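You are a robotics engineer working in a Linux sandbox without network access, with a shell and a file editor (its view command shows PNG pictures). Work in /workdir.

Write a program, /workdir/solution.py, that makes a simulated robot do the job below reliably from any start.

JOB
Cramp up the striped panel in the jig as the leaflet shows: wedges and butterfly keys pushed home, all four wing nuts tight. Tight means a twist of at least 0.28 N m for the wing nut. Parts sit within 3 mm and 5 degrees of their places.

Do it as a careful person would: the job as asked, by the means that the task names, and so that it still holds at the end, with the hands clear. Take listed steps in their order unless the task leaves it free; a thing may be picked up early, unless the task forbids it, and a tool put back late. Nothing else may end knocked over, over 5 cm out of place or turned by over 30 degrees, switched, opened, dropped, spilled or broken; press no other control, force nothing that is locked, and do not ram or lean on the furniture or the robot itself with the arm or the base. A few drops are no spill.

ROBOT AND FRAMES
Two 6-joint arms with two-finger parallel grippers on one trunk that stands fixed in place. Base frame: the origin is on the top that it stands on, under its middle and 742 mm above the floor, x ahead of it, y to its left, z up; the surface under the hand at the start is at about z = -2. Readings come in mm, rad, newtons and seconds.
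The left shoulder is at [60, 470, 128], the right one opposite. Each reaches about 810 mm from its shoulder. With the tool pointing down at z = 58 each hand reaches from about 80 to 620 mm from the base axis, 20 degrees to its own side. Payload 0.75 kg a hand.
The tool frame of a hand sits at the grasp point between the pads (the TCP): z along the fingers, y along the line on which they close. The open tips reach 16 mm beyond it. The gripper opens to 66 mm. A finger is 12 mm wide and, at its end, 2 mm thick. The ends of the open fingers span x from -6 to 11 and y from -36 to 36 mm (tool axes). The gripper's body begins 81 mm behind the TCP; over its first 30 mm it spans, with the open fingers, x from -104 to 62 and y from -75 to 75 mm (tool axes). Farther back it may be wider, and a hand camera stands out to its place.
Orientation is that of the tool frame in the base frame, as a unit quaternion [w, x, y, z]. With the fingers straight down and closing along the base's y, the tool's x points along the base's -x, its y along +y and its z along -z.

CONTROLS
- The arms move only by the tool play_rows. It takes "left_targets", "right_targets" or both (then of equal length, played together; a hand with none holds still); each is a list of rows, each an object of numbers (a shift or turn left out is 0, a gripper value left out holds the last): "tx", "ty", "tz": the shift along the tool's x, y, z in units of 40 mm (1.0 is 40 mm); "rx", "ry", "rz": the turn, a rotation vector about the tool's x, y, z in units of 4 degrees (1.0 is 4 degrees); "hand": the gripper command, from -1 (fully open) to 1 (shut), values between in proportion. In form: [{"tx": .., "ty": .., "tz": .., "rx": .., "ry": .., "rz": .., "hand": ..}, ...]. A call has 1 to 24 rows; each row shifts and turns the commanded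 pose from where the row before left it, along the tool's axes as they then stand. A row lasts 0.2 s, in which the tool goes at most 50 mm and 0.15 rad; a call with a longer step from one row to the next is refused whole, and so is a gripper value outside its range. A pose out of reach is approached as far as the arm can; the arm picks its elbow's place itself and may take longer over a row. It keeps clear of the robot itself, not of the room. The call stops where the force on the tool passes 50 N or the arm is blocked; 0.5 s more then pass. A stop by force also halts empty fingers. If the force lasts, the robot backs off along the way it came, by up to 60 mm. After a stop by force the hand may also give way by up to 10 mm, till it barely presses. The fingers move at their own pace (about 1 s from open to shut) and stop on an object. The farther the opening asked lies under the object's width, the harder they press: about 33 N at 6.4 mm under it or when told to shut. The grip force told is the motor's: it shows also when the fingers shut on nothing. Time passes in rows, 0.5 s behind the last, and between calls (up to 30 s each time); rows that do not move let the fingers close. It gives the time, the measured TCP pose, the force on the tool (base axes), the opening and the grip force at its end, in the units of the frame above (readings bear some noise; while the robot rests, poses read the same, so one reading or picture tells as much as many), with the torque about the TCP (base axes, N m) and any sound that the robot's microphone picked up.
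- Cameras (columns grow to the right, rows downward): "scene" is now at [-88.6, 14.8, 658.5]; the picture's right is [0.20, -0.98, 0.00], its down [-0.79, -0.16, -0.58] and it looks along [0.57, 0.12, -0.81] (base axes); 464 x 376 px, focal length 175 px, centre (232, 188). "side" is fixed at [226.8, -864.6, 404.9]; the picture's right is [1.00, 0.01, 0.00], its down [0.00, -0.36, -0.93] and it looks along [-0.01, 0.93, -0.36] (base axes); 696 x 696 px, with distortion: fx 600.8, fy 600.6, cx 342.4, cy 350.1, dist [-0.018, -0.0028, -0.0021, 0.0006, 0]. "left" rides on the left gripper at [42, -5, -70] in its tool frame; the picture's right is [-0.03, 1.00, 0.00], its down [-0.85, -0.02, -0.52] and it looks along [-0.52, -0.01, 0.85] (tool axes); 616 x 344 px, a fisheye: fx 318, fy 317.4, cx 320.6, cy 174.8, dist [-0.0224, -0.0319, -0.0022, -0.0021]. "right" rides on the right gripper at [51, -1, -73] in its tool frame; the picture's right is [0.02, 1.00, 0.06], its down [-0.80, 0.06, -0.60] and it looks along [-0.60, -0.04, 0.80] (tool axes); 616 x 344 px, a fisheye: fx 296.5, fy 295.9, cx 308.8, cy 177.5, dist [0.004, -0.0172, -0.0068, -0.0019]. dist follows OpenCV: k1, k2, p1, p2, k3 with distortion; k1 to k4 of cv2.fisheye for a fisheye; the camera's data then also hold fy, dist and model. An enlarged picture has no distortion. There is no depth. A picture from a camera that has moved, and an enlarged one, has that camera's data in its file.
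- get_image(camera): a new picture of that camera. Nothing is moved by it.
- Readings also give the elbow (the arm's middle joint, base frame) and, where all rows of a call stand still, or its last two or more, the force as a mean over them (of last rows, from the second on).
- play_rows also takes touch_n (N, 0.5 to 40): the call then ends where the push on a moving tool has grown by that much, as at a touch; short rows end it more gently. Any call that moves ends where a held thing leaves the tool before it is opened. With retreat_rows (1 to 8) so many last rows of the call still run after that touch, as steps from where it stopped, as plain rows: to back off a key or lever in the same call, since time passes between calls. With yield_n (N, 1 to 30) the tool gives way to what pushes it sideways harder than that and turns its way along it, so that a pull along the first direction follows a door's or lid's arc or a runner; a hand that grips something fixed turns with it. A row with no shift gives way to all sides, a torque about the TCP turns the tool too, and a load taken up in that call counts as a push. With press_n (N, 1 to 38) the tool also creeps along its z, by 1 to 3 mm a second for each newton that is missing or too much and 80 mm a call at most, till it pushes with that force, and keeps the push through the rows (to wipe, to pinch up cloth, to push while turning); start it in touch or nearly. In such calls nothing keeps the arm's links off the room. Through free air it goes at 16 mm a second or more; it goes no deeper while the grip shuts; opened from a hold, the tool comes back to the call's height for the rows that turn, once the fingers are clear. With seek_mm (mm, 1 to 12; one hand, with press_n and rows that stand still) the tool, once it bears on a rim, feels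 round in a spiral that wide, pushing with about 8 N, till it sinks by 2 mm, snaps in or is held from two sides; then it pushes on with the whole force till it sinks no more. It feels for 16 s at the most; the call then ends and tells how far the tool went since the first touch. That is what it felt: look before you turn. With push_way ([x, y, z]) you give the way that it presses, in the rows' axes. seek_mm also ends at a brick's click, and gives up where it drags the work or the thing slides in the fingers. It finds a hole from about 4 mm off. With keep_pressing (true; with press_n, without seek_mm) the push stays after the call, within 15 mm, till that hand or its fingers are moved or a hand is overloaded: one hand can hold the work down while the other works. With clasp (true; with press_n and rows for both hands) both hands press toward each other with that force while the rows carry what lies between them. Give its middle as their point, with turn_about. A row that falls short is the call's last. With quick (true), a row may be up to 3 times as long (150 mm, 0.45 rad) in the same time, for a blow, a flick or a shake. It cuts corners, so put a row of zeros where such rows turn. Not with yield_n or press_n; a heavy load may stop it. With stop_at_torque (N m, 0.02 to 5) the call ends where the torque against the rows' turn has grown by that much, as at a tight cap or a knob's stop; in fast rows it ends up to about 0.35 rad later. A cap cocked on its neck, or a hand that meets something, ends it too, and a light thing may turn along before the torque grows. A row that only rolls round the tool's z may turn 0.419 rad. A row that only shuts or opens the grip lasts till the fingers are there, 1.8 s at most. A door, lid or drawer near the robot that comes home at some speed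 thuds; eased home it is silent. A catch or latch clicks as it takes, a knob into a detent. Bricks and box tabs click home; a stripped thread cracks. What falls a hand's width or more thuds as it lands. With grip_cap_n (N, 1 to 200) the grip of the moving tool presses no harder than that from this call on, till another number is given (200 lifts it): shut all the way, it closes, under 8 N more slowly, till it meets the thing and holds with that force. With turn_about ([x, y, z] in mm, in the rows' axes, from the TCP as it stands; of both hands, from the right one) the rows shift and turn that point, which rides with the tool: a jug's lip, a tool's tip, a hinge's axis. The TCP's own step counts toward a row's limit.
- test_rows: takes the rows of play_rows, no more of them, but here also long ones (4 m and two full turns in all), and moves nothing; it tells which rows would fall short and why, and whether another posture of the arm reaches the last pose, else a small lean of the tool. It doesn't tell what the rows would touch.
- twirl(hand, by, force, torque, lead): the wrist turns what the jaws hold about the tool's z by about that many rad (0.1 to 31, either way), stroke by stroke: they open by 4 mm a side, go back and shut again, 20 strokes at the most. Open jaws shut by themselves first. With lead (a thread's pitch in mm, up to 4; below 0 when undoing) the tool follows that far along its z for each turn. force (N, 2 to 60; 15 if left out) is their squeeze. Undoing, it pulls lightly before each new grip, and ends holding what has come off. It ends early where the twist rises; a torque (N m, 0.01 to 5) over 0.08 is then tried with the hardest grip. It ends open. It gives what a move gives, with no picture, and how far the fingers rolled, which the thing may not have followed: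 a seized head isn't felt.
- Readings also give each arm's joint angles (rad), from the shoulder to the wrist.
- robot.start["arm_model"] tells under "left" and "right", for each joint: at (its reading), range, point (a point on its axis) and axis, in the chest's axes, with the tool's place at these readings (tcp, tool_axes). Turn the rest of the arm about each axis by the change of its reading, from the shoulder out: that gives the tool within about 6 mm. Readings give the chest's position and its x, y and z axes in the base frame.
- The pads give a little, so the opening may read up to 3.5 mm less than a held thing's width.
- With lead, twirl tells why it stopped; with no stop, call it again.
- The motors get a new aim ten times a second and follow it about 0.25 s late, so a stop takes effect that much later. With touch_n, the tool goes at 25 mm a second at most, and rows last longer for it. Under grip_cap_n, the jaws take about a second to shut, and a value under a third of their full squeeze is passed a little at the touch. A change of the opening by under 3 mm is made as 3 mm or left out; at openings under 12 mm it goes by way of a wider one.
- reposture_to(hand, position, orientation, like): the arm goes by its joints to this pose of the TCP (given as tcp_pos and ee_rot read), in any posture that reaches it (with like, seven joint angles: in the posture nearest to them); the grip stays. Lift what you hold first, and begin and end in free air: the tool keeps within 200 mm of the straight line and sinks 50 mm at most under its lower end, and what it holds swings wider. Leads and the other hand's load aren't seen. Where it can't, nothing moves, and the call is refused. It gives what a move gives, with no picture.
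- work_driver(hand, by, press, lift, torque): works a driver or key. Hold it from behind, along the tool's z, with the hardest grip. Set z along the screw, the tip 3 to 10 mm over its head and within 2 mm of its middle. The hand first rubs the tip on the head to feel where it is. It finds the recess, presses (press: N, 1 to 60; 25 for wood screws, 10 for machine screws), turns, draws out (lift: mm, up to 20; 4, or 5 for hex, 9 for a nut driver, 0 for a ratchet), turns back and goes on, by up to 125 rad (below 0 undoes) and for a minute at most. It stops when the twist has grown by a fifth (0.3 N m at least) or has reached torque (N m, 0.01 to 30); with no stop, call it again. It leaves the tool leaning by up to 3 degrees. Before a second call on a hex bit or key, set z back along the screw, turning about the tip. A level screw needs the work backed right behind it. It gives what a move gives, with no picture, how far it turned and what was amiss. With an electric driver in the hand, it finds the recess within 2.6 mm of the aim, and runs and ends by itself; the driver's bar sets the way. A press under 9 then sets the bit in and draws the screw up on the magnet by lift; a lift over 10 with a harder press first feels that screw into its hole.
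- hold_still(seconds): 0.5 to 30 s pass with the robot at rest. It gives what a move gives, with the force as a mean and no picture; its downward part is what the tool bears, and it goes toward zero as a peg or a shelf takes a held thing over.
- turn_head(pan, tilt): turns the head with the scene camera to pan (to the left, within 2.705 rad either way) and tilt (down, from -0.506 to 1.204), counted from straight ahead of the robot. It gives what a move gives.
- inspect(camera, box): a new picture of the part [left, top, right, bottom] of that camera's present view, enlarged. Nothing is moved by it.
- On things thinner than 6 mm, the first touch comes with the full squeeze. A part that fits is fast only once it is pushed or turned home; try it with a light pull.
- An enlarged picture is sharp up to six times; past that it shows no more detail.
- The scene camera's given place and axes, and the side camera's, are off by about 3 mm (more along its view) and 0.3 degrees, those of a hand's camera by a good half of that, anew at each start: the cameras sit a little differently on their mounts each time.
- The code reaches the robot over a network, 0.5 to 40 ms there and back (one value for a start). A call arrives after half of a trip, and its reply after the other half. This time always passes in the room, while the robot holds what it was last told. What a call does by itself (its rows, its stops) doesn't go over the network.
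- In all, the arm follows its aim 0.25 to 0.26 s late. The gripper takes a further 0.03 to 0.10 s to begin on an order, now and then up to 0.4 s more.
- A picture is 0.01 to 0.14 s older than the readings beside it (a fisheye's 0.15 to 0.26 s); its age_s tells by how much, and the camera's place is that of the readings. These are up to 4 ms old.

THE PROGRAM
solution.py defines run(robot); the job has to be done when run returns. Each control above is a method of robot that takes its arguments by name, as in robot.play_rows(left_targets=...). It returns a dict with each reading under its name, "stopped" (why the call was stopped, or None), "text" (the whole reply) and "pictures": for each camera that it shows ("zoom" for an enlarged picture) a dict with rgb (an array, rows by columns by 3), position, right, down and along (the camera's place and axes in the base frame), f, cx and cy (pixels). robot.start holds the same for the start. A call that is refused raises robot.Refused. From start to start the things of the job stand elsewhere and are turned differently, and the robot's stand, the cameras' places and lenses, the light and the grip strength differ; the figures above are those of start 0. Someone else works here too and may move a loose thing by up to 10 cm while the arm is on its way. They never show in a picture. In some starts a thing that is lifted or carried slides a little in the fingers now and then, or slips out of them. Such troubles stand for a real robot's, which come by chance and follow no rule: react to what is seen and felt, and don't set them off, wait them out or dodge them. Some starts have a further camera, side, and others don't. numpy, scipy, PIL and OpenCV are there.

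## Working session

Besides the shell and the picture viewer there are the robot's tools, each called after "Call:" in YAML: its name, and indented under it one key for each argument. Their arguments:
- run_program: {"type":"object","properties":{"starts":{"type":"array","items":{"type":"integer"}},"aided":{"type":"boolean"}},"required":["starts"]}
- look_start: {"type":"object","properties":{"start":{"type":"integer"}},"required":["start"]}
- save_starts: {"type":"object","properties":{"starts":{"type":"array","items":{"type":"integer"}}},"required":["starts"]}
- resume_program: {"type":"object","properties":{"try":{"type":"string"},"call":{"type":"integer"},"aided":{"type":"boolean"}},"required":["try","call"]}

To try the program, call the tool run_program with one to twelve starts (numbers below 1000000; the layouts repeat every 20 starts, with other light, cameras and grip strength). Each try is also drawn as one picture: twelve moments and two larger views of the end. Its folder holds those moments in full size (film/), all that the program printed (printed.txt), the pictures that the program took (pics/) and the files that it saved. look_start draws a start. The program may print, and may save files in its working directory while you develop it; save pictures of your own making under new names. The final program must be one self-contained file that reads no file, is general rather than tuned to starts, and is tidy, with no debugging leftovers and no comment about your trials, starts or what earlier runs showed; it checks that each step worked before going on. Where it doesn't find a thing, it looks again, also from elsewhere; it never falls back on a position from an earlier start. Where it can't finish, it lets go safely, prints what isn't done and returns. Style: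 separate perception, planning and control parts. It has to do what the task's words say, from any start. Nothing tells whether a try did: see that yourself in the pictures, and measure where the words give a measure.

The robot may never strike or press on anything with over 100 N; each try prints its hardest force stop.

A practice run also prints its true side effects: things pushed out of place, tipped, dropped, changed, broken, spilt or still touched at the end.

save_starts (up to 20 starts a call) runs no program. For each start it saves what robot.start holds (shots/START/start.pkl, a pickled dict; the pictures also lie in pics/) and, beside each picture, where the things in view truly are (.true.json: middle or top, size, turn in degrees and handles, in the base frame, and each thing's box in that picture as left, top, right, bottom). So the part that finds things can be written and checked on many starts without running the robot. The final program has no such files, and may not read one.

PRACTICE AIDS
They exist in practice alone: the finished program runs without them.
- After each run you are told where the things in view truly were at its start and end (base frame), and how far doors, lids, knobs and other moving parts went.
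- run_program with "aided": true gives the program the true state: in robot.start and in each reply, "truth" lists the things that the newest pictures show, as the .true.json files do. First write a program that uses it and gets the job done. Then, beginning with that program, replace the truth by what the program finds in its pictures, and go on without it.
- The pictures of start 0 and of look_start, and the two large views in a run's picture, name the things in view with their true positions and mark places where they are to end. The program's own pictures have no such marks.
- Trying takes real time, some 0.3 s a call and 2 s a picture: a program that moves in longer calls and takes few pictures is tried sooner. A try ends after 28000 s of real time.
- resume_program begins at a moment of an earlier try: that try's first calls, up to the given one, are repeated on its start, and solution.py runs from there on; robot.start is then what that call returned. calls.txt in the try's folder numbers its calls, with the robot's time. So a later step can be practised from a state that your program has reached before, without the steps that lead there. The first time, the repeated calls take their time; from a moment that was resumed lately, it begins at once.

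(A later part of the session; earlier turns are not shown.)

View /workdir/view/a.png

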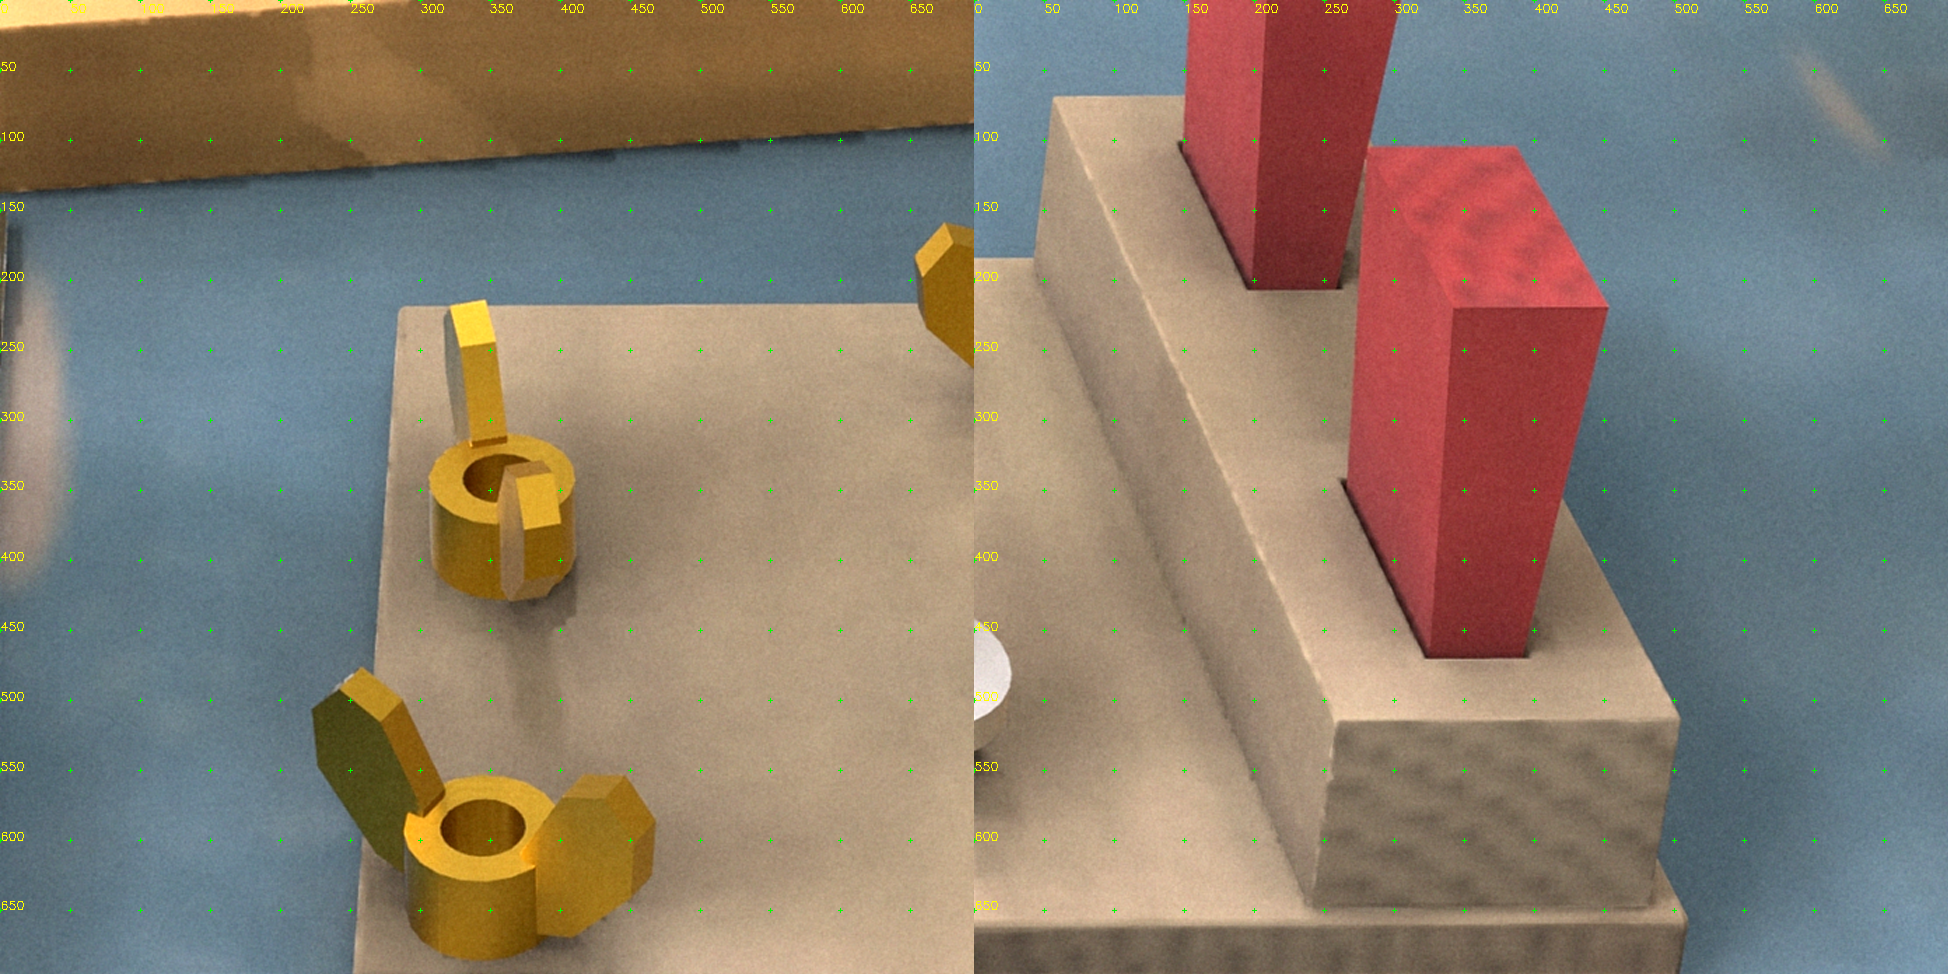

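View /workdir/view/b.png

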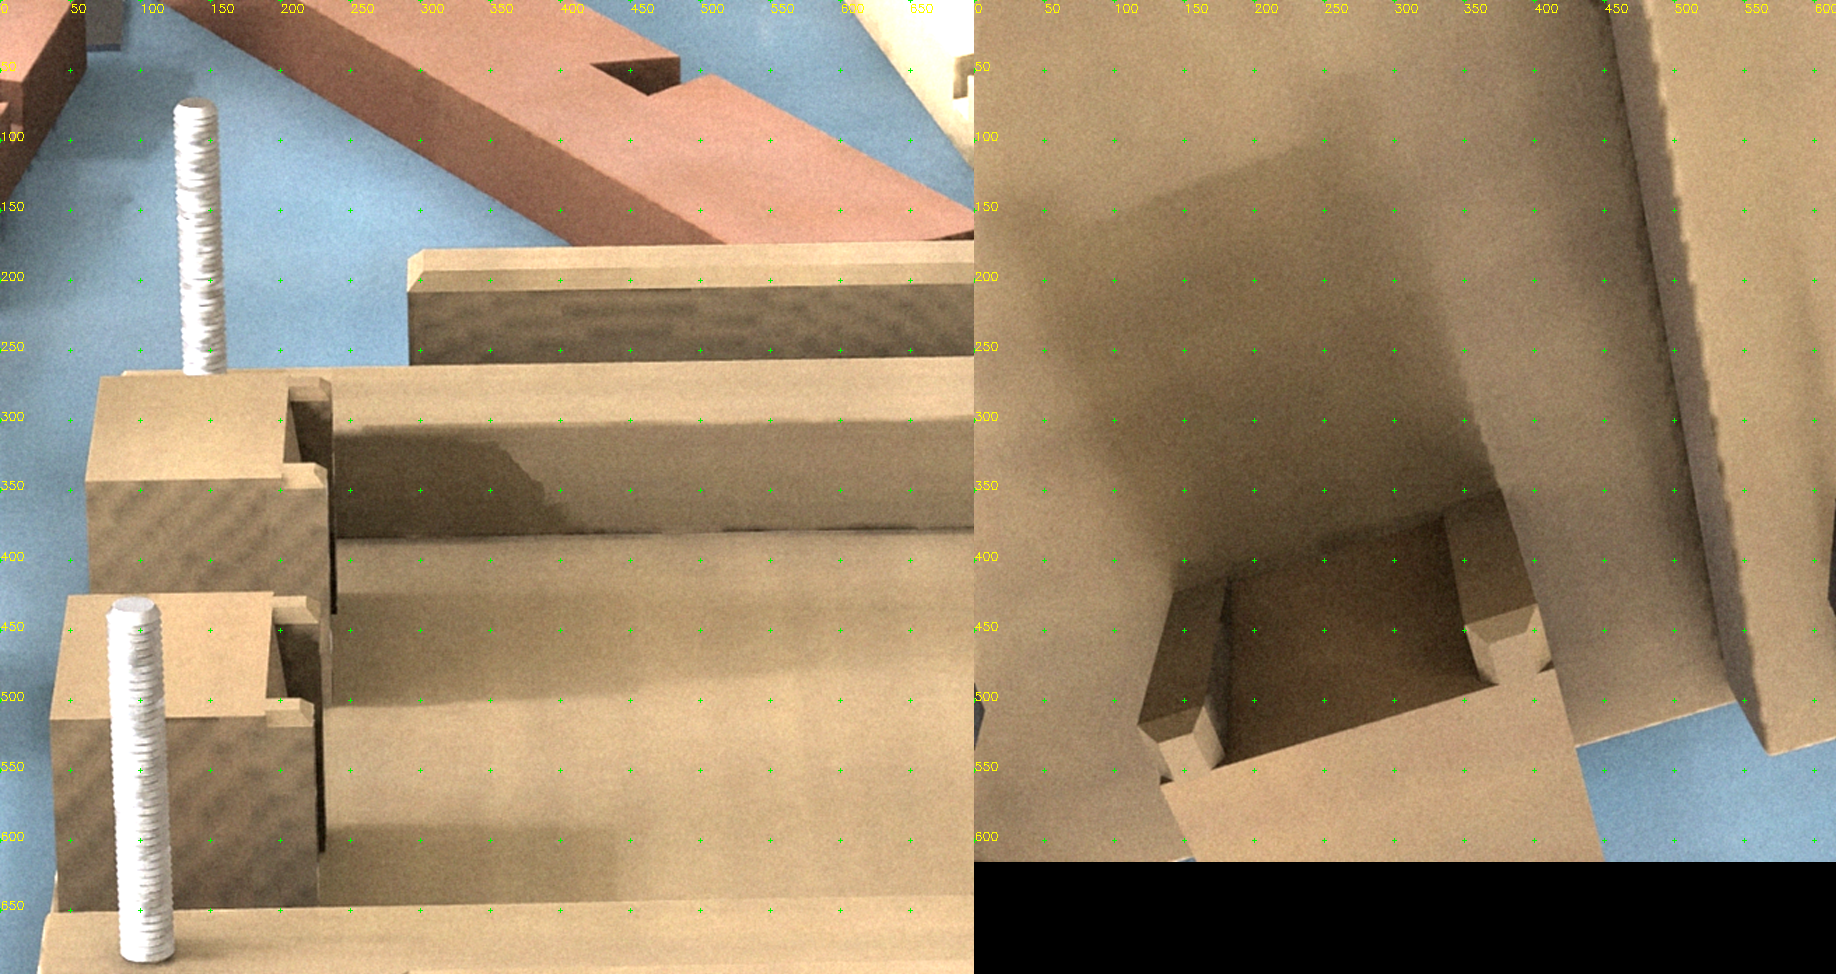

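```bash
cd /workdir; mkdir -p src; cat > src/a_geometry.py <<'EOF'
import itertools

import cv2
import numpy as np
from scipy.spatial import ConvexHull
from scipy.spatial.transform import Rotation

# ======================================================================================
# GEOMETRY: poses (4 x 4, mm) and solid models
# ======================================================================================

DEG = np.pi / 180
X, Y, Z = np.eye(3)


def unit(v):
    v = np.asarray(v, float)
    return v / np.maximum(np.linalg.norm(v, axis=-1, keepdims=True), 1e-12)


def rot(vector):
    return cv2.Rodrigues(np.asarray(vector, float))[0]


def rotvec(matrix):
    return Rotation.from_matrix(matrix[:3, :3]).as_rotvec()


def pose(place=(0, 0, 0), turn=None):
    """A pose from a place and a rotation matrix or vector."""
    out = np.eye(4)
    out[:3, 3] = place
    if turn is not None:
        out[:3, :3] = turn if np.ndim(turn) == 2 else rot(turn)
    return out


def flat(x, y, z=0.0, yaw=0.0):
    return pose((x, y, z), Z * yaw)


def inv(p):
    return pose(-p[:3, :3].T @ p[:3, 3], p[:3, :3].T)


def apply(p, points):
    return np.asarray(points, float) @ p[:3, :3].T + p[:3, 3]


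def shifted(p, by):
    return pose(p[:3, 3] + by, p[:3, :3])


def nudged(p, step):
    """The pose shifted and turned along its own axes."""
    return p @ pose(step[:3], step[3:6])


def difference(a, b):
    """The step with which nudged(a, step) is b."""
    d = inv(a) @ b
    return np.r_[d[:3, 3], rotvec(d)]


def yaw_of(p):
    return np.arctan2(p[1, 0], p[0, 0])


def angle(a, b):
    return np.arccos(np.clip(unit(a) @ unit(b), -1, 1))


def wrap(a, period=2 * np.pi):
    return (a + period / 2) % period - period / 2


def box(x0, x1, y0, y1, z0, z1):
    return np.array(list(itertools.product((x0, x1), (y0, y1), (z0, z1))), float)


def prism(outline, z0, z1):
    return np.array([(x, y, z) for z in (z0, z1) for x, y in outline], float)


def rectangle(x0, x1, y0, y1, z, inset=0.0):
    (x0, x1), (y0, y1) = sorted((x0, x1)), sorted((y0, y1))
    return box(x0 + inset, x1 - inset, y0 + inset, y1 - inset, z, z)[::2]


def bevelled(x0, x1, y0, y1, levels):
    """A block given by (height, inset) pairs."""
    return np.vstack([rectangle(x0, x1, y0, y1, z, inset) for z, inset in levels])


def turned(x, y, levels, sides=24):
    """A round piece given by (height, radius) pairs."""
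    a = np.arange(sides) * 2 * np.pi / sides
    grow = 2 / (1 + np.cos(np.pi / sides))
    return np.vstack([np.c_[x + r * grow * np.cos(a), y + r * grow * np.sin(a), np.full(sides, z)]
                      for z, r in levels])


class Convex:
    """The convex hull of some corners: its planes and its edges."""

    def __init__(self, corners):
        self.corners = np.asarray(corners, float)
        hull = ConvexHull(self.corners)
        _, first = np.unique(hull.equations.round(5) + 0.0, axis=0, return_index=True)
        self.planes = hull.equations[first]
        self.middle = (self.corners.min(0) + self.corners.max(0)) / 2
        self.radius = np.linalg.norm(self.corners - self.middle, axis=1).max()
        normals = hull.equations[:, :3]
        self.edges = [(*sorted(set(hull.simplices[i]) & set(hull.simplices[j])), normals[i], normals[j])
                      for i, others in enumerate(hull.neighbors) for j in others
                      if i < j and normals[i] @ normals[j] < 0.9999]

    def outside(self, points):
        """How far the points lie outside the farthest plane; below zero inside."""
        return (points @ self.planes[:, :3].T + self.planes[:, 3]).max(-1)

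    def crossing(self, origin, rays):
        """Where rays enter and leave, as shares of their lengths."""
        slope = rays @ self.planes[:, :3].T
        slope[slope == 0] = 1e-12
        at = -(self.planes[:, :3] @ origin + self.planes[:, 3]) / slope
        return np.where(slope < 0, at, 0).max(1), np.where(slope > 0, at, 1).min(1).clip(max=1)


class Shape:
    """A solid made of convex pieces with convex cut-outs, and points along its edges."""

    def __init__(self, pieces, scale=1.0, spacing=1.0):
        self.pieces = [(Convex(np.asarray(piece[0]) * scale), [Convex(np.asarray(c) * scale) for c in piece[1:]])
                       for piece in pieces]
        self.hull = Convex(np.vstack([solid.corners for solid, _ in self.pieces]))
        points, ways, faces, lengths, lines = [], [], [], [], []
        for solid, cuts in self.pieces:
            for convex in [solid] + cuts:
                for a, b, face_a, face_b in convex.edges:
                    if convex is not solid and face_a @ face_b > 0.93:
                        continue
                    a, b = convex.corners[a], convex.corners[b]
                    count = max(1, int(round(np.linalg.norm(b - a) / spacing)))
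                    points.append(a + np.outer((np.arange(count) + 0.5) / count, b - a))
                    ways += [unit(b - a)] * count
                    faces += [(face_a, face_b)] * count
                    lengths += [np.linalg.norm(b - a) / count] * count
                    lines += [len(points)] * count
        points, ways, faces = np.vstack(points), np.array(ways), np.array(faces)
        smooth = (faces[:, 0] * faces[:, 1]).sum(1) > 0.93
        keep = self._real_edges(points, ways, faces, smooth)
        self.points, self.ways, self.faces, self.smooth = points[keep], ways[keep], faces[keep], smooth[keep]
        self.lengths, self.lines = np.array(lengths)[keep], np.array(lines)[keep]

    def _real_edges(self, points, ways, faces, smooth):
        """Leaves out what lies inside the solid, in the air or within a flat face."""
        across = np.cross(ways, faces[:, 0])
        filled = sum(self.holds(points + 0.05 * (np.cos(a) * faces[:, 0] + np.sin(a) * across)).astype(int)
                     for a in (np.arange(24) + 0.5) * np.pi / 12)
        return np.where(smooth, (filled > 0) & (filled <= 12), filled % 12 != 0)

    def holds(self, points):
        inside = np.zeros(len(points), bool)
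        for solid, cuts in self.pieces:
            here = solid.outside(points) < 0
            for cut in cuts:
                here &= cut.outside(points) > 0
            inside |= here
        return inside

    def clearance(self, points):
        return np.min([solid.outside(points) for solid, _ in self.pieces], axis=0)

    def hides(self, origin, points, slack=0.5):
        """Which points the solid hides from the origin."""
        rays = points - origin
        far = np.linalg.norm(rays, axis=1)
        hidden = np.zeros(len(points), bool)
        for solid, cuts in self.pieces:
            to = solid.middle - origin
            along = np.clip(rays @ to / far, 0, far)
            near = np.flatnonzero(~hidden & (np.linalg.norm(rays * (along / far)[:, None] - to, axis=1) < solid.radius))
            if len(near):
                enter, leave = solid.crossing(origin, rays[near])
                through = leave - enter
                for cut in cuts:
                    a, b = cut.crossing(origin, rays[near])
                    through -= (np.minimum(b, leave) - np.maximum(a, enter)).clip(0)
                hidden[near] = through * far[near] > slack
        return hidden
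EOF
cat > src/c_fit.py <<'EOF'
from a_geometry import *
# ======================================================================================
# PERCEPTION: fitting solid models to the edges in pictures
# ======================================================================================


class Frame:
    """Something with a pose, which may ride on another frame."""

    def __init__(self, local=None, parent=None, shape=None):
        self.local = np.eye(4) if local is None else local
        self.parent = parent
        self.shape = shape

    @property
    def pose(self):
        return self.local if self.parent is None else self.parent.pose @ self.local

    @pose.setter
    def pose(self, value):
        self.local = value if self.parent is None else inv(self.parent.pose) @ value

    @property
    def place(self):
        return self.pose[:3, 3]

    def attach(self, parent):
        now = self.pose
        self.parent = parent
        self.pose = now

    def rides_on(self, other):
        return self is other or (self.parent is not None and self.parent.rides_on(other))


class View:
    """A pinhole picture, its camera's frame and the edges in it."""

    BINS = 12

    def __init__(self, picture, camera, covers=()):
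        self.rgb = picture["rgb"]
        self.f = float(picture["f"])
        self.centre = np.array([picture["cx"], picture["cy"]], float) - 0.5
        self.size = np.array(self.rgb.shape[1::-1])
        self.camera = camera
        self.covers = list(covers)
        self.soft = cv2.GaussianBlur(self.rgb.astype(np.float32), (0, 0), 0.9)
        self.gx = cv2.Sobel(self.soft, cv2.CV_32F, 1, 0, scale=0.125)
        self.gy = cv2.Sobel(self.soft, cv2.CV_32F, 0, 1, scale=0.125)
        slopes = np.sqrt((self.gx[::3, ::3] ** 2 + self.gy[::3, ::3] ** 2).mean(2))
        self.noise = max(0.15, float(np.percentile(slopes, 40)))
        self._distances = None

    def project(self, points):
        v = apply(inv(self.camera.pose), points)
        return self.centre + self.f * v[..., :2] / np.maximum(v[..., 2:], 1e-3)

    def shows(self, pixels, border=3):
        return ((pixels >= border) & (pixels <= self.size - 1 - border)).all(-1)

    def hidden(self, points, things):
        out = np.zeros(len(points), bool)
        for thing in list(things) + self.covers:
            back = inv(thing.pose)
            rest = np.flatnonzero(~out)
            out[rest] = thing.shape.hides(apply(back, self.camera.place), apply(back, points[rest]))
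        return out

    def colours(self, pixels):
        return sample(self.soft, pixels[None])[0]

    @property
    def distances(self):
        """For each direction of edge, the distance to the nearest such edge."""
        if self._distances is None:
            xx, yy, xy = (cv2.transform(a * b, np.full((1, 3), 1 / 3))
                          for a, b in ((self.gx, self.gx), (self.gy, self.gy), (self.gx, self.gy)))
            way = 0.5 * np.arctan2(2 * xy, xx - yy)
            level = 1.6 * self.noise + 0.004 * cv2.transform(self.soft, np.full((1, 3), 1 / 3))
            strength = 100 * np.minimum(np.sqrt(xx + yy) / level, 200)
            edges = cv2.Canny((strength * np.cos(way)).astype(np.int16), (strength * np.sin(way)).astype(np.int16),
                              120, 220, L2gradient=True)
            rows, columns = np.nonzero(edges)
            self._distances = np.empty((self.BINS,) + edges.shape, np.float16)
            for k in range(self.BINS):
                along = np.abs(wrap(way[rows, columns] - k * np.pi / self.BINS, np.pi)) < np.pi / self.BINS
                mask = np.ones(edges.shape, np.uint8)
                mask[rows[along], columns[along]] = 0
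                self._distances[k] = cv2.distanceTransform(mask, cv2.DIST_L2, 3).clip(max=999)
        return self._distances


def sample(image, pixels):
    pixels = np.asarray(pixels, np.float32)
    return cv2.remap(image, pixels[..., 0], pixels[..., 1], cv2.INTER_LINEAR, borderMode=cv2.BORDER_REPLICATE)


class Outline:
    """Points on the edges of a thing that a view should show."""

    def __init__(self, view, thing, others=(), spacing=5.0, only=None):
        self.view, self.thing = view, thing
        shape, at = thing.shape, thing.pose
        eye = apply(inv(at), view.camera.place)
        facing = np.einsum("nkj,nj->nk", shape.faces, eye - shape.points) > 0
        pixels = view.project(apply(at, shape.points))
        wanted = view.shows(pixels) & (~shape.smooth | (facing[:, 0] != facing[:, 1]))
        if only is not None:
            wanted &= only(apply(at, shape.points))
        index = np.flatnonzero(wanted)
        ahead = view.project(apply(at, shape.points[index] + shape.ways[index] * shape.lengths[index, None]))
        run = np.cumsum(np.minimum(np.linalg.norm(ahead - pixels[index], axis=1) / spacing, 1))
        index = index[np.diff(np.floor(run), prepend=0) > 0]
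        index = index[~view.hidden(apply(at, shape.points[index]), {thing, *others})]
        self.points, self.ways, self.lines = shape.points[index], shape.ways[index], shape.lines[index]
        self.update()

    def __len__(self):
        return len(self.points)

    def update(self):
        at = self.thing.pose
        self.world = apply(at, self.points)
        self.pixels = self.view.project(self.world)
        self.along = unit(self.view.project(apply(at, self.points + 0.1 * self.ways)) - self.pixels)
        self.across = self.along[:, ::-1] * (1, -1)

    def slopes(self, frames):
        """How the pixels move with a step of each of the frames."""
        camera = self.view.camera.pose
        v = apply(inv(camera), self.world)
        depth = np.maximum(v[:, 2], 1.0)
        lens = np.zeros((len(v), 2, 3))
        lens[:, 0, 0] = lens[:, 1, 1] = self.view.f / depth
        lens[:, :, 2] = -self.view.f * v[:, :2] / depth[:, None] ** 2
        out = np.zeros((len(v), 2, 6 * len(frames)))
        for k, frame in enumerate(frames):
            sign = int(self.thing.rides_on(frame)) - int(self.view.camera.rides_on(frame))
            if sign:
                at = frame.pose
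                shift = sign * lens @ (camera[:3, :3].T @ at[:3, :3])
                out[:, :, 6 * k:6 * k + 3] = shift
                out[:, :, 6 * k + 3:6 * k + 6] = np.cross(apply(inv(at), self.world)[:, None], shift)
        return out

    def match(self, reach):
        """The offset (px) of the likeliest edge across each point, and how clear it is (0 to 1)."""
        view = self.view
        steps = np.arange(-np.ceil(2.5 * reach + 1), np.ceil(2.5 * reach + 1) + 0.1, 1.0)
        line = self.pixels[:, None] + steps[:, None] * self.across[:, None]
        slope = 0
        for side in (-2, 0, 2):
            at = line + side * self.along[:, None]
            slope = slope + (sample(view.gx, at) * self.across[:, :1, None] + sample(view.gy, at) * self.across[:, 1:, None])
        slope = np.sqrt((slope ** 2).mean(2)) / 3
        before, peak, after = slope[:, :-2], slope[:, 1:-1], slope[:, 2:]
        bend = np.maximum(2 * peak - before - after, 1e-6)
        offsets = steps[1:-1] + np.clip(0.5 * (after - before) / bend, -0.5, 0.5)
        level = 2.0 * view.noise + 0.008 * view.colours(self.pixels).mean(1, keepdims=True)
        strongest = cv2.dilate(slope.astype(np.float32), np.ones((1, 9), np.uint8))[:, 1:-1]
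        clear = np.where((peak >= before) & (peak > after) & (peak > 0.5 * level) & (peak > 0.25 * strongest),
                         peak ** 2 / (peak ** 2 + level ** 2), 0)
        best = (clear * peak ** 0.3 * np.exp(-0.5 * (offsets / reach) ** 2)).argmax(1)
        rows = np.arange(len(best))
        return offsets[rows, best], clear[rows, best]

    def support(self):
        """For each point, how well an edge of the picture bears it out (0 to 1)."""
        if not len(self):
            return np.zeros(0)
        offsets, clear = self.match(1.0)
        return clear * np.exp(-0.5 * (offsets / 0.8) ** 2)


class Fit:
    """Moves frames till the things' edges lie on those of the views.

    doubts maps each frame that may move to its uncertainty: six spreads along and
    about its own axes, or their covariance.
    """

    def __init__(self, views, things, doubts, others=(), only=None, spacing=5.0):
        self.views, self.things, self.only, self.spacing = list(views), list(things), only, spacing
        self.others = {*things, *others}
        self.frames = list(doubts)
        self.start = self.state
        self.prior = np.zeros((6 * len(doubts),) * 2)
        for k, doubt in enumerate(doubts.values()):
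            doubt = np.asarray(doubt, float)
            self.prior[6 * k:6 * k + 6, 6 * k:6 * k + 6] = doubt if doubt.ndim == 2 else np.diag(doubt ** 2)
        self.prior += 1e-10 * np.eye(len(self.prior))
        self.stiffness = np.linalg.inv(self.prior)
        self.covariance = self.prior
        self.trace()

    @property
    def state(self):
        return [frame.local for frame in self.frames]

    @state.setter
    def state(self, poses):
        for frame, local in zip(self.frames, poses):
            frame.local = local

    def trace(self):
        outlines = [Outline(view, thing, self.others, self.spacing, self.only)
                    for view in self.views for thing in self.things]
        self.outlines = [outline for outline in outlines if len(outline)]

    def move(self, state, step):
        self.state = [nudged(local, step[6 * k:6 * k + 6]) for k, local in enumerate(state)]
        for outline in self.outlines:
            outline.update()

    def strain(self):
        return np.concatenate([difference(a, b) for a, b in zip(self.start, self.state)])

    def guesses(self, count, tries):
        """Promising steps within the doubts, by an annealed random search."""
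        random = np.random.default_rng(0)
        root = np.linalg.cholesky(self.prior)
        thin = max(1, sum(map(len, self.outlines)) // 250)
        parts = []
        for outline in self.outlines:
            across = outline.across[::thin]
            bins = np.round(np.arctan2(across[:, 1], across[:, 0]) / np.pi * View.BINS).astype(int) % View.BINS
            parts.append((outline.view, outline.pixels[::thin], outline.slopes(self.frames)[::thin] @ root, bins))
        slopes = np.concatenate([part[2] for part in parts])
        power, axes = np.linalg.eigh(np.einsum("nik,nil->kl", slopes, slopes) / len(slopes))
        power = np.sqrt(power.clip(1e-9))

        def scores(steps, reach):
            total = 0
            for view, pixels, slope, bins in parts:
                at = np.rint(pixels[:, :, None] + slope @ steps.T).astype(np.int32)
                far = view.distances[bins[:, None], at[:, 1].clip(0, view.size[1] - 1), at[:, 0].clip(0, view.size[0] - 1)]
                total = total + (1 / (1 + (far.astype(np.float32) / reach) ** 2)).sum(0)
            return total / len(slopes) - 0.002 * (steps ** 2).sum(1)

        def distinct(steps, values, apart, most):
            order, kept = np.argsort(-values), []
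            spots = steps @ axes * power
            while len(order) and len(kept) < most:
                kept.append(order[0])
                order = order[np.linalg.norm(spots[order] - spots[order[0]], axis=1) > apart]
            return steps[kept]

        reach = max(2.0, power.max() / 3)
        steps = 1.2 * random.standard_normal((tries, len(root)))
        while reach > 1.2:
            best = distinct(steps, scores(steps, reach), reach, tries // 40)
            jumps = random.standard_normal((len(best), 30, len(root))) * np.minimum(0.6, 0.5 * reach / power)
            jumps[:, 0] = 0
            steps = (best[:, None] + jumps @ axes.T).reshape(-1, len(root))
            reach *= 0.75
        return distinct(steps, scores(steps, 1.5), 2.0, count) @ root.T

    def refine(self, reaches):
        for reach in reaches:
            if not self.outlines:
                return
            rows, offsets, weights = [], [], []
            for outline in self.outlines:
                offset, clear = outline.match(reach)
                rows.append(np.einsum("ni,nik->nk", outline.across, outline.slopes(self.frames)))
                offsets.append(offset)
                weights.append(clear / np.sqrt(1 + np.bincount(outline.lines)[outline.lines] / 10))
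            rows, offsets, weights = np.vstack(rows), np.concatenate(offsets), np.concatenate(weights)
            strain, step = self.strain(), np.zeros(len(self.prior))
            for _ in range(4):
                weight = weights / (1 + ((offsets - rows @ step) / reach) ** 2) ** 2 / max(1.0, reach) ** 2
                self.covariance = np.linalg.inv(rows.T @ (rows * weight[:, None]) + self.stiffness)
                step = self.covariance @ (rows.T @ (weight * offsets) - self.stiffness @ strain)
            self.move(self.state, step)

    def support(self, thing=None):
        """The share of the edges that the views bear out, and the number of points."""
        values = [o.support() for o in self.outlines if thing in (None, o.thing)]
        return (float(np.concatenate(values).mean()), sum(map(len, values))) if values else (0.0, 0)

    def solve(self, guesses=4, tries=1200):
        if not self.outlines:
            return self
        first, results = self.state, []
        for step in [np.zeros(len(self.prior))] + list(self.guesses(guesses, tries) if guesses else []):
            self.move(first, step)
            self.refine((3, 2, 1.4, 1))
            share, count = self.support()
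            strain = self.strain()
            results.append((share * min(count, 300) - 0.3 * strain @ self.stiffness @ strain, self.state))
        self.state = max(results, key=lambda result: result[0])[1]
        self.trace()
        self.refine((1.5, 1, 0.8, 0.7))
        return self

    def undo(self):
        self.state = self.start
EOF
cat > tools/shapes_dev.py <<'EOF'
import sys; sys.path.insert(0,'/workdir/src')
from c_fit import *
D=dict(px=125,py=165,pz=10,dx=105,dy=148,dr=4,rx=122,ry0=97,ry1=127,rz=32,sx=106,sy=112,sz=88,sr=4,sc=1,scz=1.5,fx0=78,fx1=96,fy=90,fz=50,c=2,cz=3,ex=70,ey0=141,ey1=158,ez=44,
 bx0=-122,bx1=-90,bx1b=-86,bx2=-82,by0=24,by1=72,bz=52,sw=16,bc=1.5,bcz=2.5,
 sl=140,swd=26,sh=20,sb=0.5,sbz=0.5,p1=22,p2=62,pm=7,pb=12.3,pd=19.3,pzz=8,
 kw=12,kl=19,km=6.7,kh=24,kb=0.5,kbz=1.5,
 bl=124,bw=14,bh=24,hx=106,hr=5,
 ww=15,wt=8.5,wb1=5,wb2=5,wh=70,wwb=15,
 ar=12,ai=4.5,ah=4.5,
 nr=8,ni=4.3,nh=10,nt=2,n0x=6,n0z=1,n1x=10,n1z=1,n2x=18,n2z=10,n3x=19.5,n3z=18,n4x=16,n4z=22,n5x=12,n5z=20,n6x=6,n6z=11,
 tx0=-140,tx1=140,ty=62,tz=10,qx0=104,qx1=136,qy=60,qz=32)
def pieces(kind,D=D):
    d=type('d',(),D)
    if kind=='jig':
        out=[[box(-d.px,d.px,-d.py,d.py,0,d.pz)],[bevelled(d.fx0,d.fx1,-d.fy,d.fy,[(d.pz,0),(d.fz-d.cz,0),(d.fz,d.c)])]]
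        for s in (1,-1):
            out+=[[box(-d.rx,d.rx,s*d.ry0,s*d.ry1,d.pz,d.rz)],[bevelled(-d.ex,d.ex,s*d.ey0,s*d.ey1,[(d.pz,0),(d.ez-d.cz,0),(d.ez,d.c)])]]
            out+=[[np.vstack([rectangle(d.bx0,d.bx1b,s*d.by0,s*d.by1,d.pz),rectangle(d.bx0,d.bx1,s*d.by0,s*d.by1,d.bz)])]]
            m=(d.by0+d.by1)/2
            for a,b in ((d.by0,m-d.sw),(m+d.sw,d.by1)):
                out+=[[bevelled(d.bx1-5,d.bx2,s*a,s*b,[(d.pz,0),(d.bz-d.bcz,0),(d.bz,d.bc)])]]
            for t in (1,-1):
                out+=[[turned(t*d.sx,s*d.sy,[(d.rz,d.sr),(d.sz-d.scz,d.sr),(d.sz,d.sr-d.sc)],20)],[turned(t*d.dx,s*d.dy,[(d.pz-1,d.dr),(d.pz+0.2,d.dr)],20)]]
        return out
    if kind in('dark','light'):
        def pocket(x,s): return prism([(x-d.pm,s*d.swd),(x+d.pm,s*d.swd),(x+d.pb,s*(d.swd-d.pd)),(x-d.pb,s*(d.swd-d.pd))],d.pzz,d.sh)
        sides=(1,) if kind=='dark' else (1,-1)
        return [[bevelled(-d.sl,d.sl,-d.swd,d.swd,[(0,d.sb),(d.sbz,0),(d.sh,0)])]+[pocket(s*x,s) for s in sides for x in (d.p1,-d.p2)]]
    if kind=='key':
        def half(s,z,i): return [(-d.km+i,0,z),(d.km-i,0,z),(d.kw-i*(1+(d.kw-d.km)/d.kl),s*(d.kl-i),z),(-d.kw+i*(1+(d.kw-d.km)/d.kl),s*(d.kl-i),z)]
        return [[np.array(half(s,0,d.kb)+half(s,d.kbz,0)+half(s,d.kh,0))] for s in (1,-1)]
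    if kind=='bar': return [[box(-d.bl,d.bl,-d.bw,d.bw,0,d.bh)]+[turned(s*d.hx,0,[(0,d.hr),(d.bh,d.hr)]) for s in (1,-1)]]
    if kind=='wedge': return [[np.vstack([rectangle(-d.wwb,d.wwb,-d.wb1,d.wb2,0),rectangle(-d.ww,d.ww,-d.wt,d.wt,d.wh)])]]
    if kind=='washer': return [[turned(0,0,[(0,d.ar),(d.ah,d.ar)],36),turned(0,0,[(0,d.ai),(d.ah,d.ai)])]]
    if kind=='nut':
        w=[(D[f'n{i}x'],D[f'n{i}z']) for i in range(7)]
        return [[turned(0,0,[(0,d.nr),(d.nh,d.nr)]),turned(0,0,[(0,d.ni),(d.nh,d.ni)])]]+[[np.array([(s*x,y,z) for x,z in w for y in (-d.nt,d.nt)])] for s in (1,-1)]
    if kind=='tray': return [[box(d.tx0,d.tx1,-d.ty,d.ty,0,d.tz)],[box(d.qx0,d.qx1,-d.qy,d.qy,d.tz,d.qz)]]
def campose(p):
    u,_,v=np.linalg.svd(np.array([p['right'],p['down'],p['along']]).T);return pose(p['position'],u@v)
def draw(view,outlines,k=1.5,gain=None):
    im=view.rgb[...,::-1].astype(float); im=im*(gain or 110/im.mean()); im=cv2.resize(im.clip(0,255).astype(np.uint8),None,fx=k,fy=k,interpolation=cv2.INTER_CUBIC)
    for o in outlines:
        if o.view is not view or not len(o): continue
        for p,s in zip(o.pixels,o.support()):
            cv2.circle(im,tuple(np.rint(((p+.5)*k-.5)*16).astype(int)),16,(0,255,0) if s>.4 else (0,0,255),-1,cv2.LINE_AA,4)
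    return im
def sheet(ims,cols,out):
    H=max(i.shape[0] for i in ims);W=max(i.shape[1] for i in ims)
    m=np.zeros((H*((len(ims)+cols-1)//cols),W*cols,3),np.uint8)
    for k,i in enumerate(ims): m[k//cols*H:k//cols*H+i.shape[0],k%cols*W:k%cols*W+i.shape[1]]=i
    cv2.imwrite(out,m)
EOF
cat > tools/t1.py <<'EOF'
import pickle,time
from shapes_dev import *
np.set_printoptions(precision=2,suppress=True,linewidth=200)
L=pickle.load(open('runs/005_start9/log.pkl','rb'));S=282.3/280
t=time.time();jig=Frame(flat(292.3,-58,-1,-0.036),None,Shape(pieces('jig'),S));print(time.time()-t,len(jig.shape.points))
ims=[]
for i in [0,1,33,34,36,38,40,61,62,63,64,66,68,69,70,71,73]:
    t=time.time();cam=Frame(campose(L[i]['pic']));v=View(L[i]['pic'],cam);t1=time.time()
    f=Fit([v],[jig],{cam:[5,5,5,.005,.005,.005] if i<2 else [8,8,8,.05,.05,.05]}).solve(6,2400)
    print(i,f.support(),cam.place-L[i]['pic']['position'],rotvec(cam.pose@inv(f.start[0]))/DEG,round(v.noise,2),round(t1-t,2),round(time.time()-t1,2))
    ims.append(draw(v,f.outlines,0.65))
sheet(ims[:15],5,'view/a.png')
EOF
PYTHONPATH=tools python3 tools/t1.py
```

```text
Traceback (most recent call last):
  File "/workdir/tools/t1.py", line 2, in <module>
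    from shapes_dev import *
  File "/workdir/tools/shapes_dev.py", line 2, in <module>
    from c_fit import *
  File "/workdir/src/c_fit.py", line 1, in <module>
    from a_geometry import *
  File "/workdir/src/a_geometry.py", line 3, in <module>
    import cv2
ModuleNotFoundError: No module named 'cv2'
```

View /workdir/view/a.png

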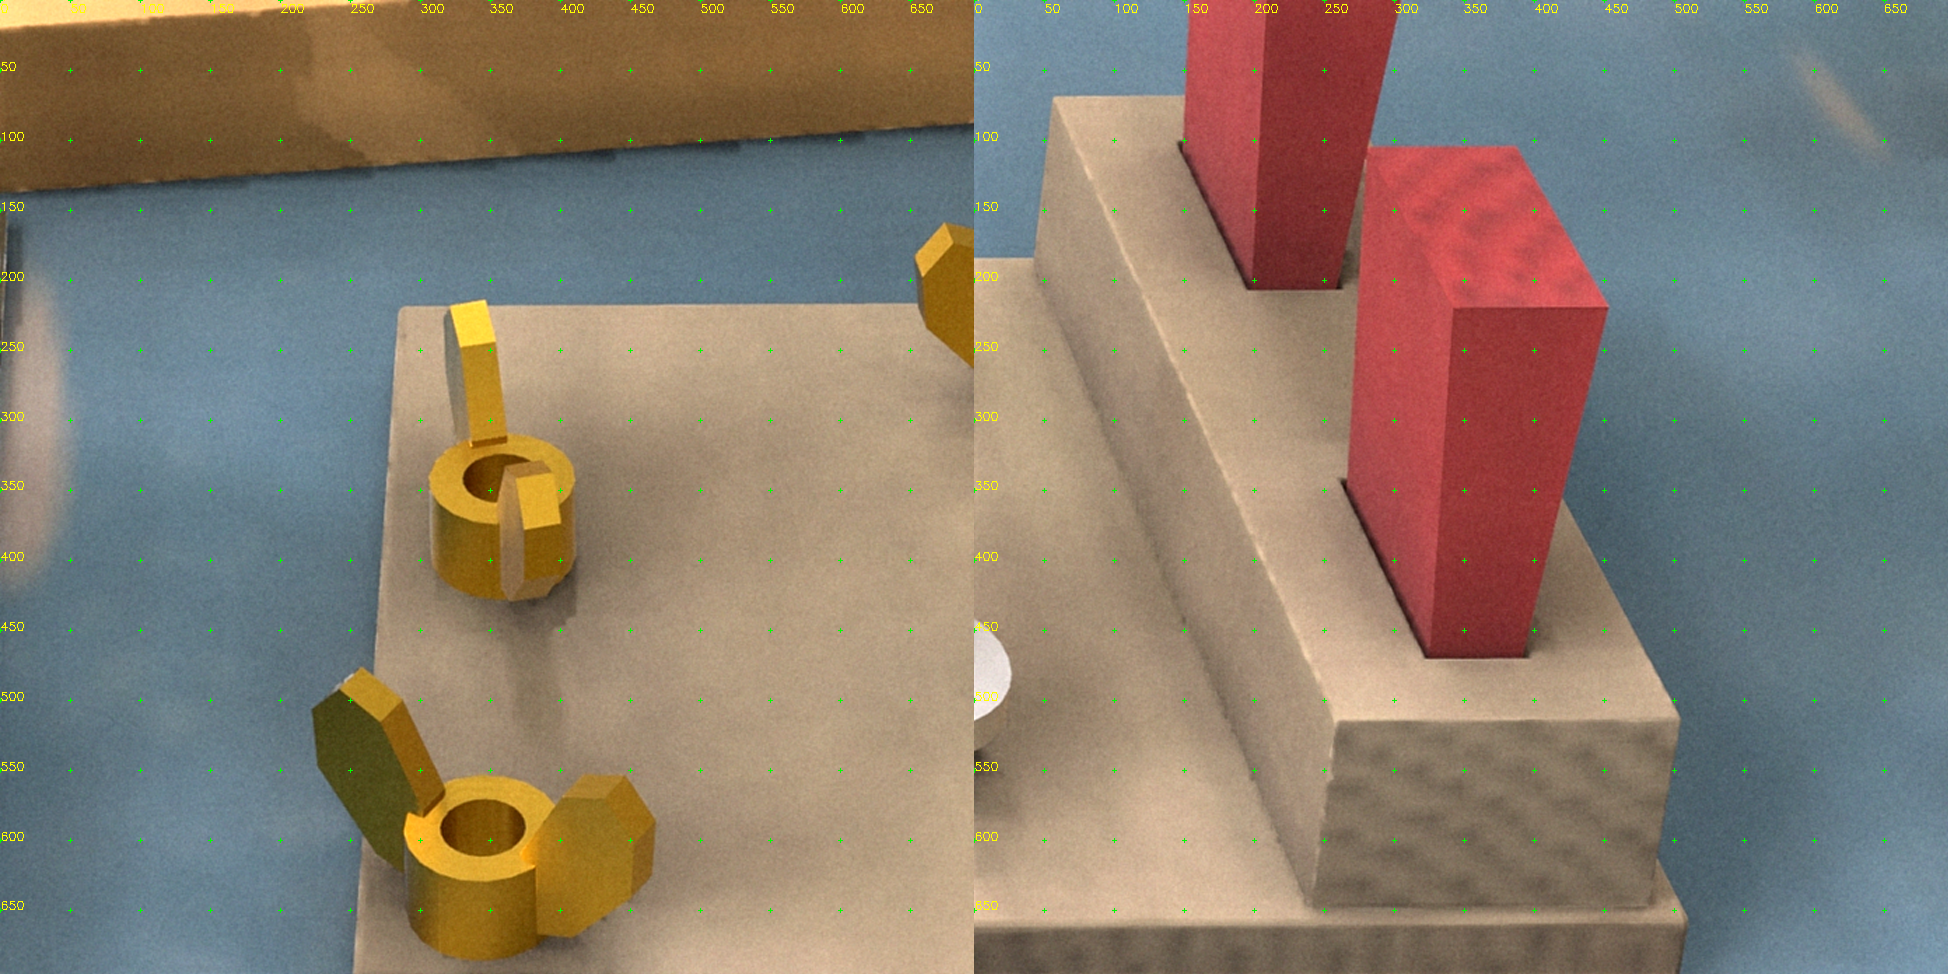

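```bash
cd /workdir; rm view/a.png; python3 tools/t1.py
```

```text
0.7729594707489014 14518
0 (0.6628689920669837, 1335) [-0.05 -0.08 -2.05] [ 0.03  0.15 -0.02] 0.8 0.0 0.22
1 (0.5839385782121993, 1873) [ 0.93  2.05 -3.97] [-0.    0.12  0.07] 0.96 0.01 0.32
33 (0.49344015343551195, 1089) [5.02 4.93 2.17] [1.65 2.62 1.07] 0.56 0.01 0.29
34 (0.5186063488855949, 1458) [ 4.52  7.98 -2.13] [2.36 2.69 0.48] 0.58 0.01 0.3
36 (0.5938248458680182, 1141) [5.17 5.46 2.17] [2.03 2.   1.45] 0.5 0.01 0.26
38 (0.46999804250053606, 1216) [4.2  9.54 2.56] [1.92 1.83 1.42] 0.52 0.01 0.26
40 (0.5187151082590825, 846) [ 8.15 10.08 -0.05] [1.97 1.81 1.4 ] 0.52 0.01 0.25
61 (0.5466613770780886, 1643) [0.73 2.78 1.27] [-1.54 -1.65 -1.53] 0.9 0.0 0.3
62 (0.525983369699373, 1414) [-0.25  2.41  1.06] [-1.08 -1.82 -1.92] 0.87 0.01 0.3
63 (0.5470465533450722, 1240) [-4.35  1.98 -0.85] [-1.26 -1.92 -3.1 ] 0.84 0.01 0.28
64 (0.5073614541085035, 1411) [1.14 2.83 1.27] [-0.99 -1.83 -1.22] 0.82 0.01 0.29
66 (0.40881783416096423, 1048) [2.34 1.88 1.71] [-1.07 -1.46 -1.18] 0.81 0.01 0.24
68 (0.5250745493745219, 1652) [-0.46  0.87  1.98] [-1.34 -1.99 -2.15] 0.88 0.01 0.31
69 (0.5835184112079052, 1449) [-0.47  3.5   0.99] [-1.31 -2.02 -2.15] 0.89 0.01 0.29
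70 (0.5327950579190037, 1501) [ 2.43  3.41 -1.11] [-1.2  -1.87 -2.08] 0.91 0.01 0.31
71 (0.565891878848753, 740) [ 0.23  3.58 -0.4 ] [-1.86 -1.66 -1.39] 0.87 0.01 0.22
73 (0.6252856511736116, 1112) [ 2.7   2.65 -1.56] [-1.08 -2.05 -1.11] 0.85 0.01 0.26
```

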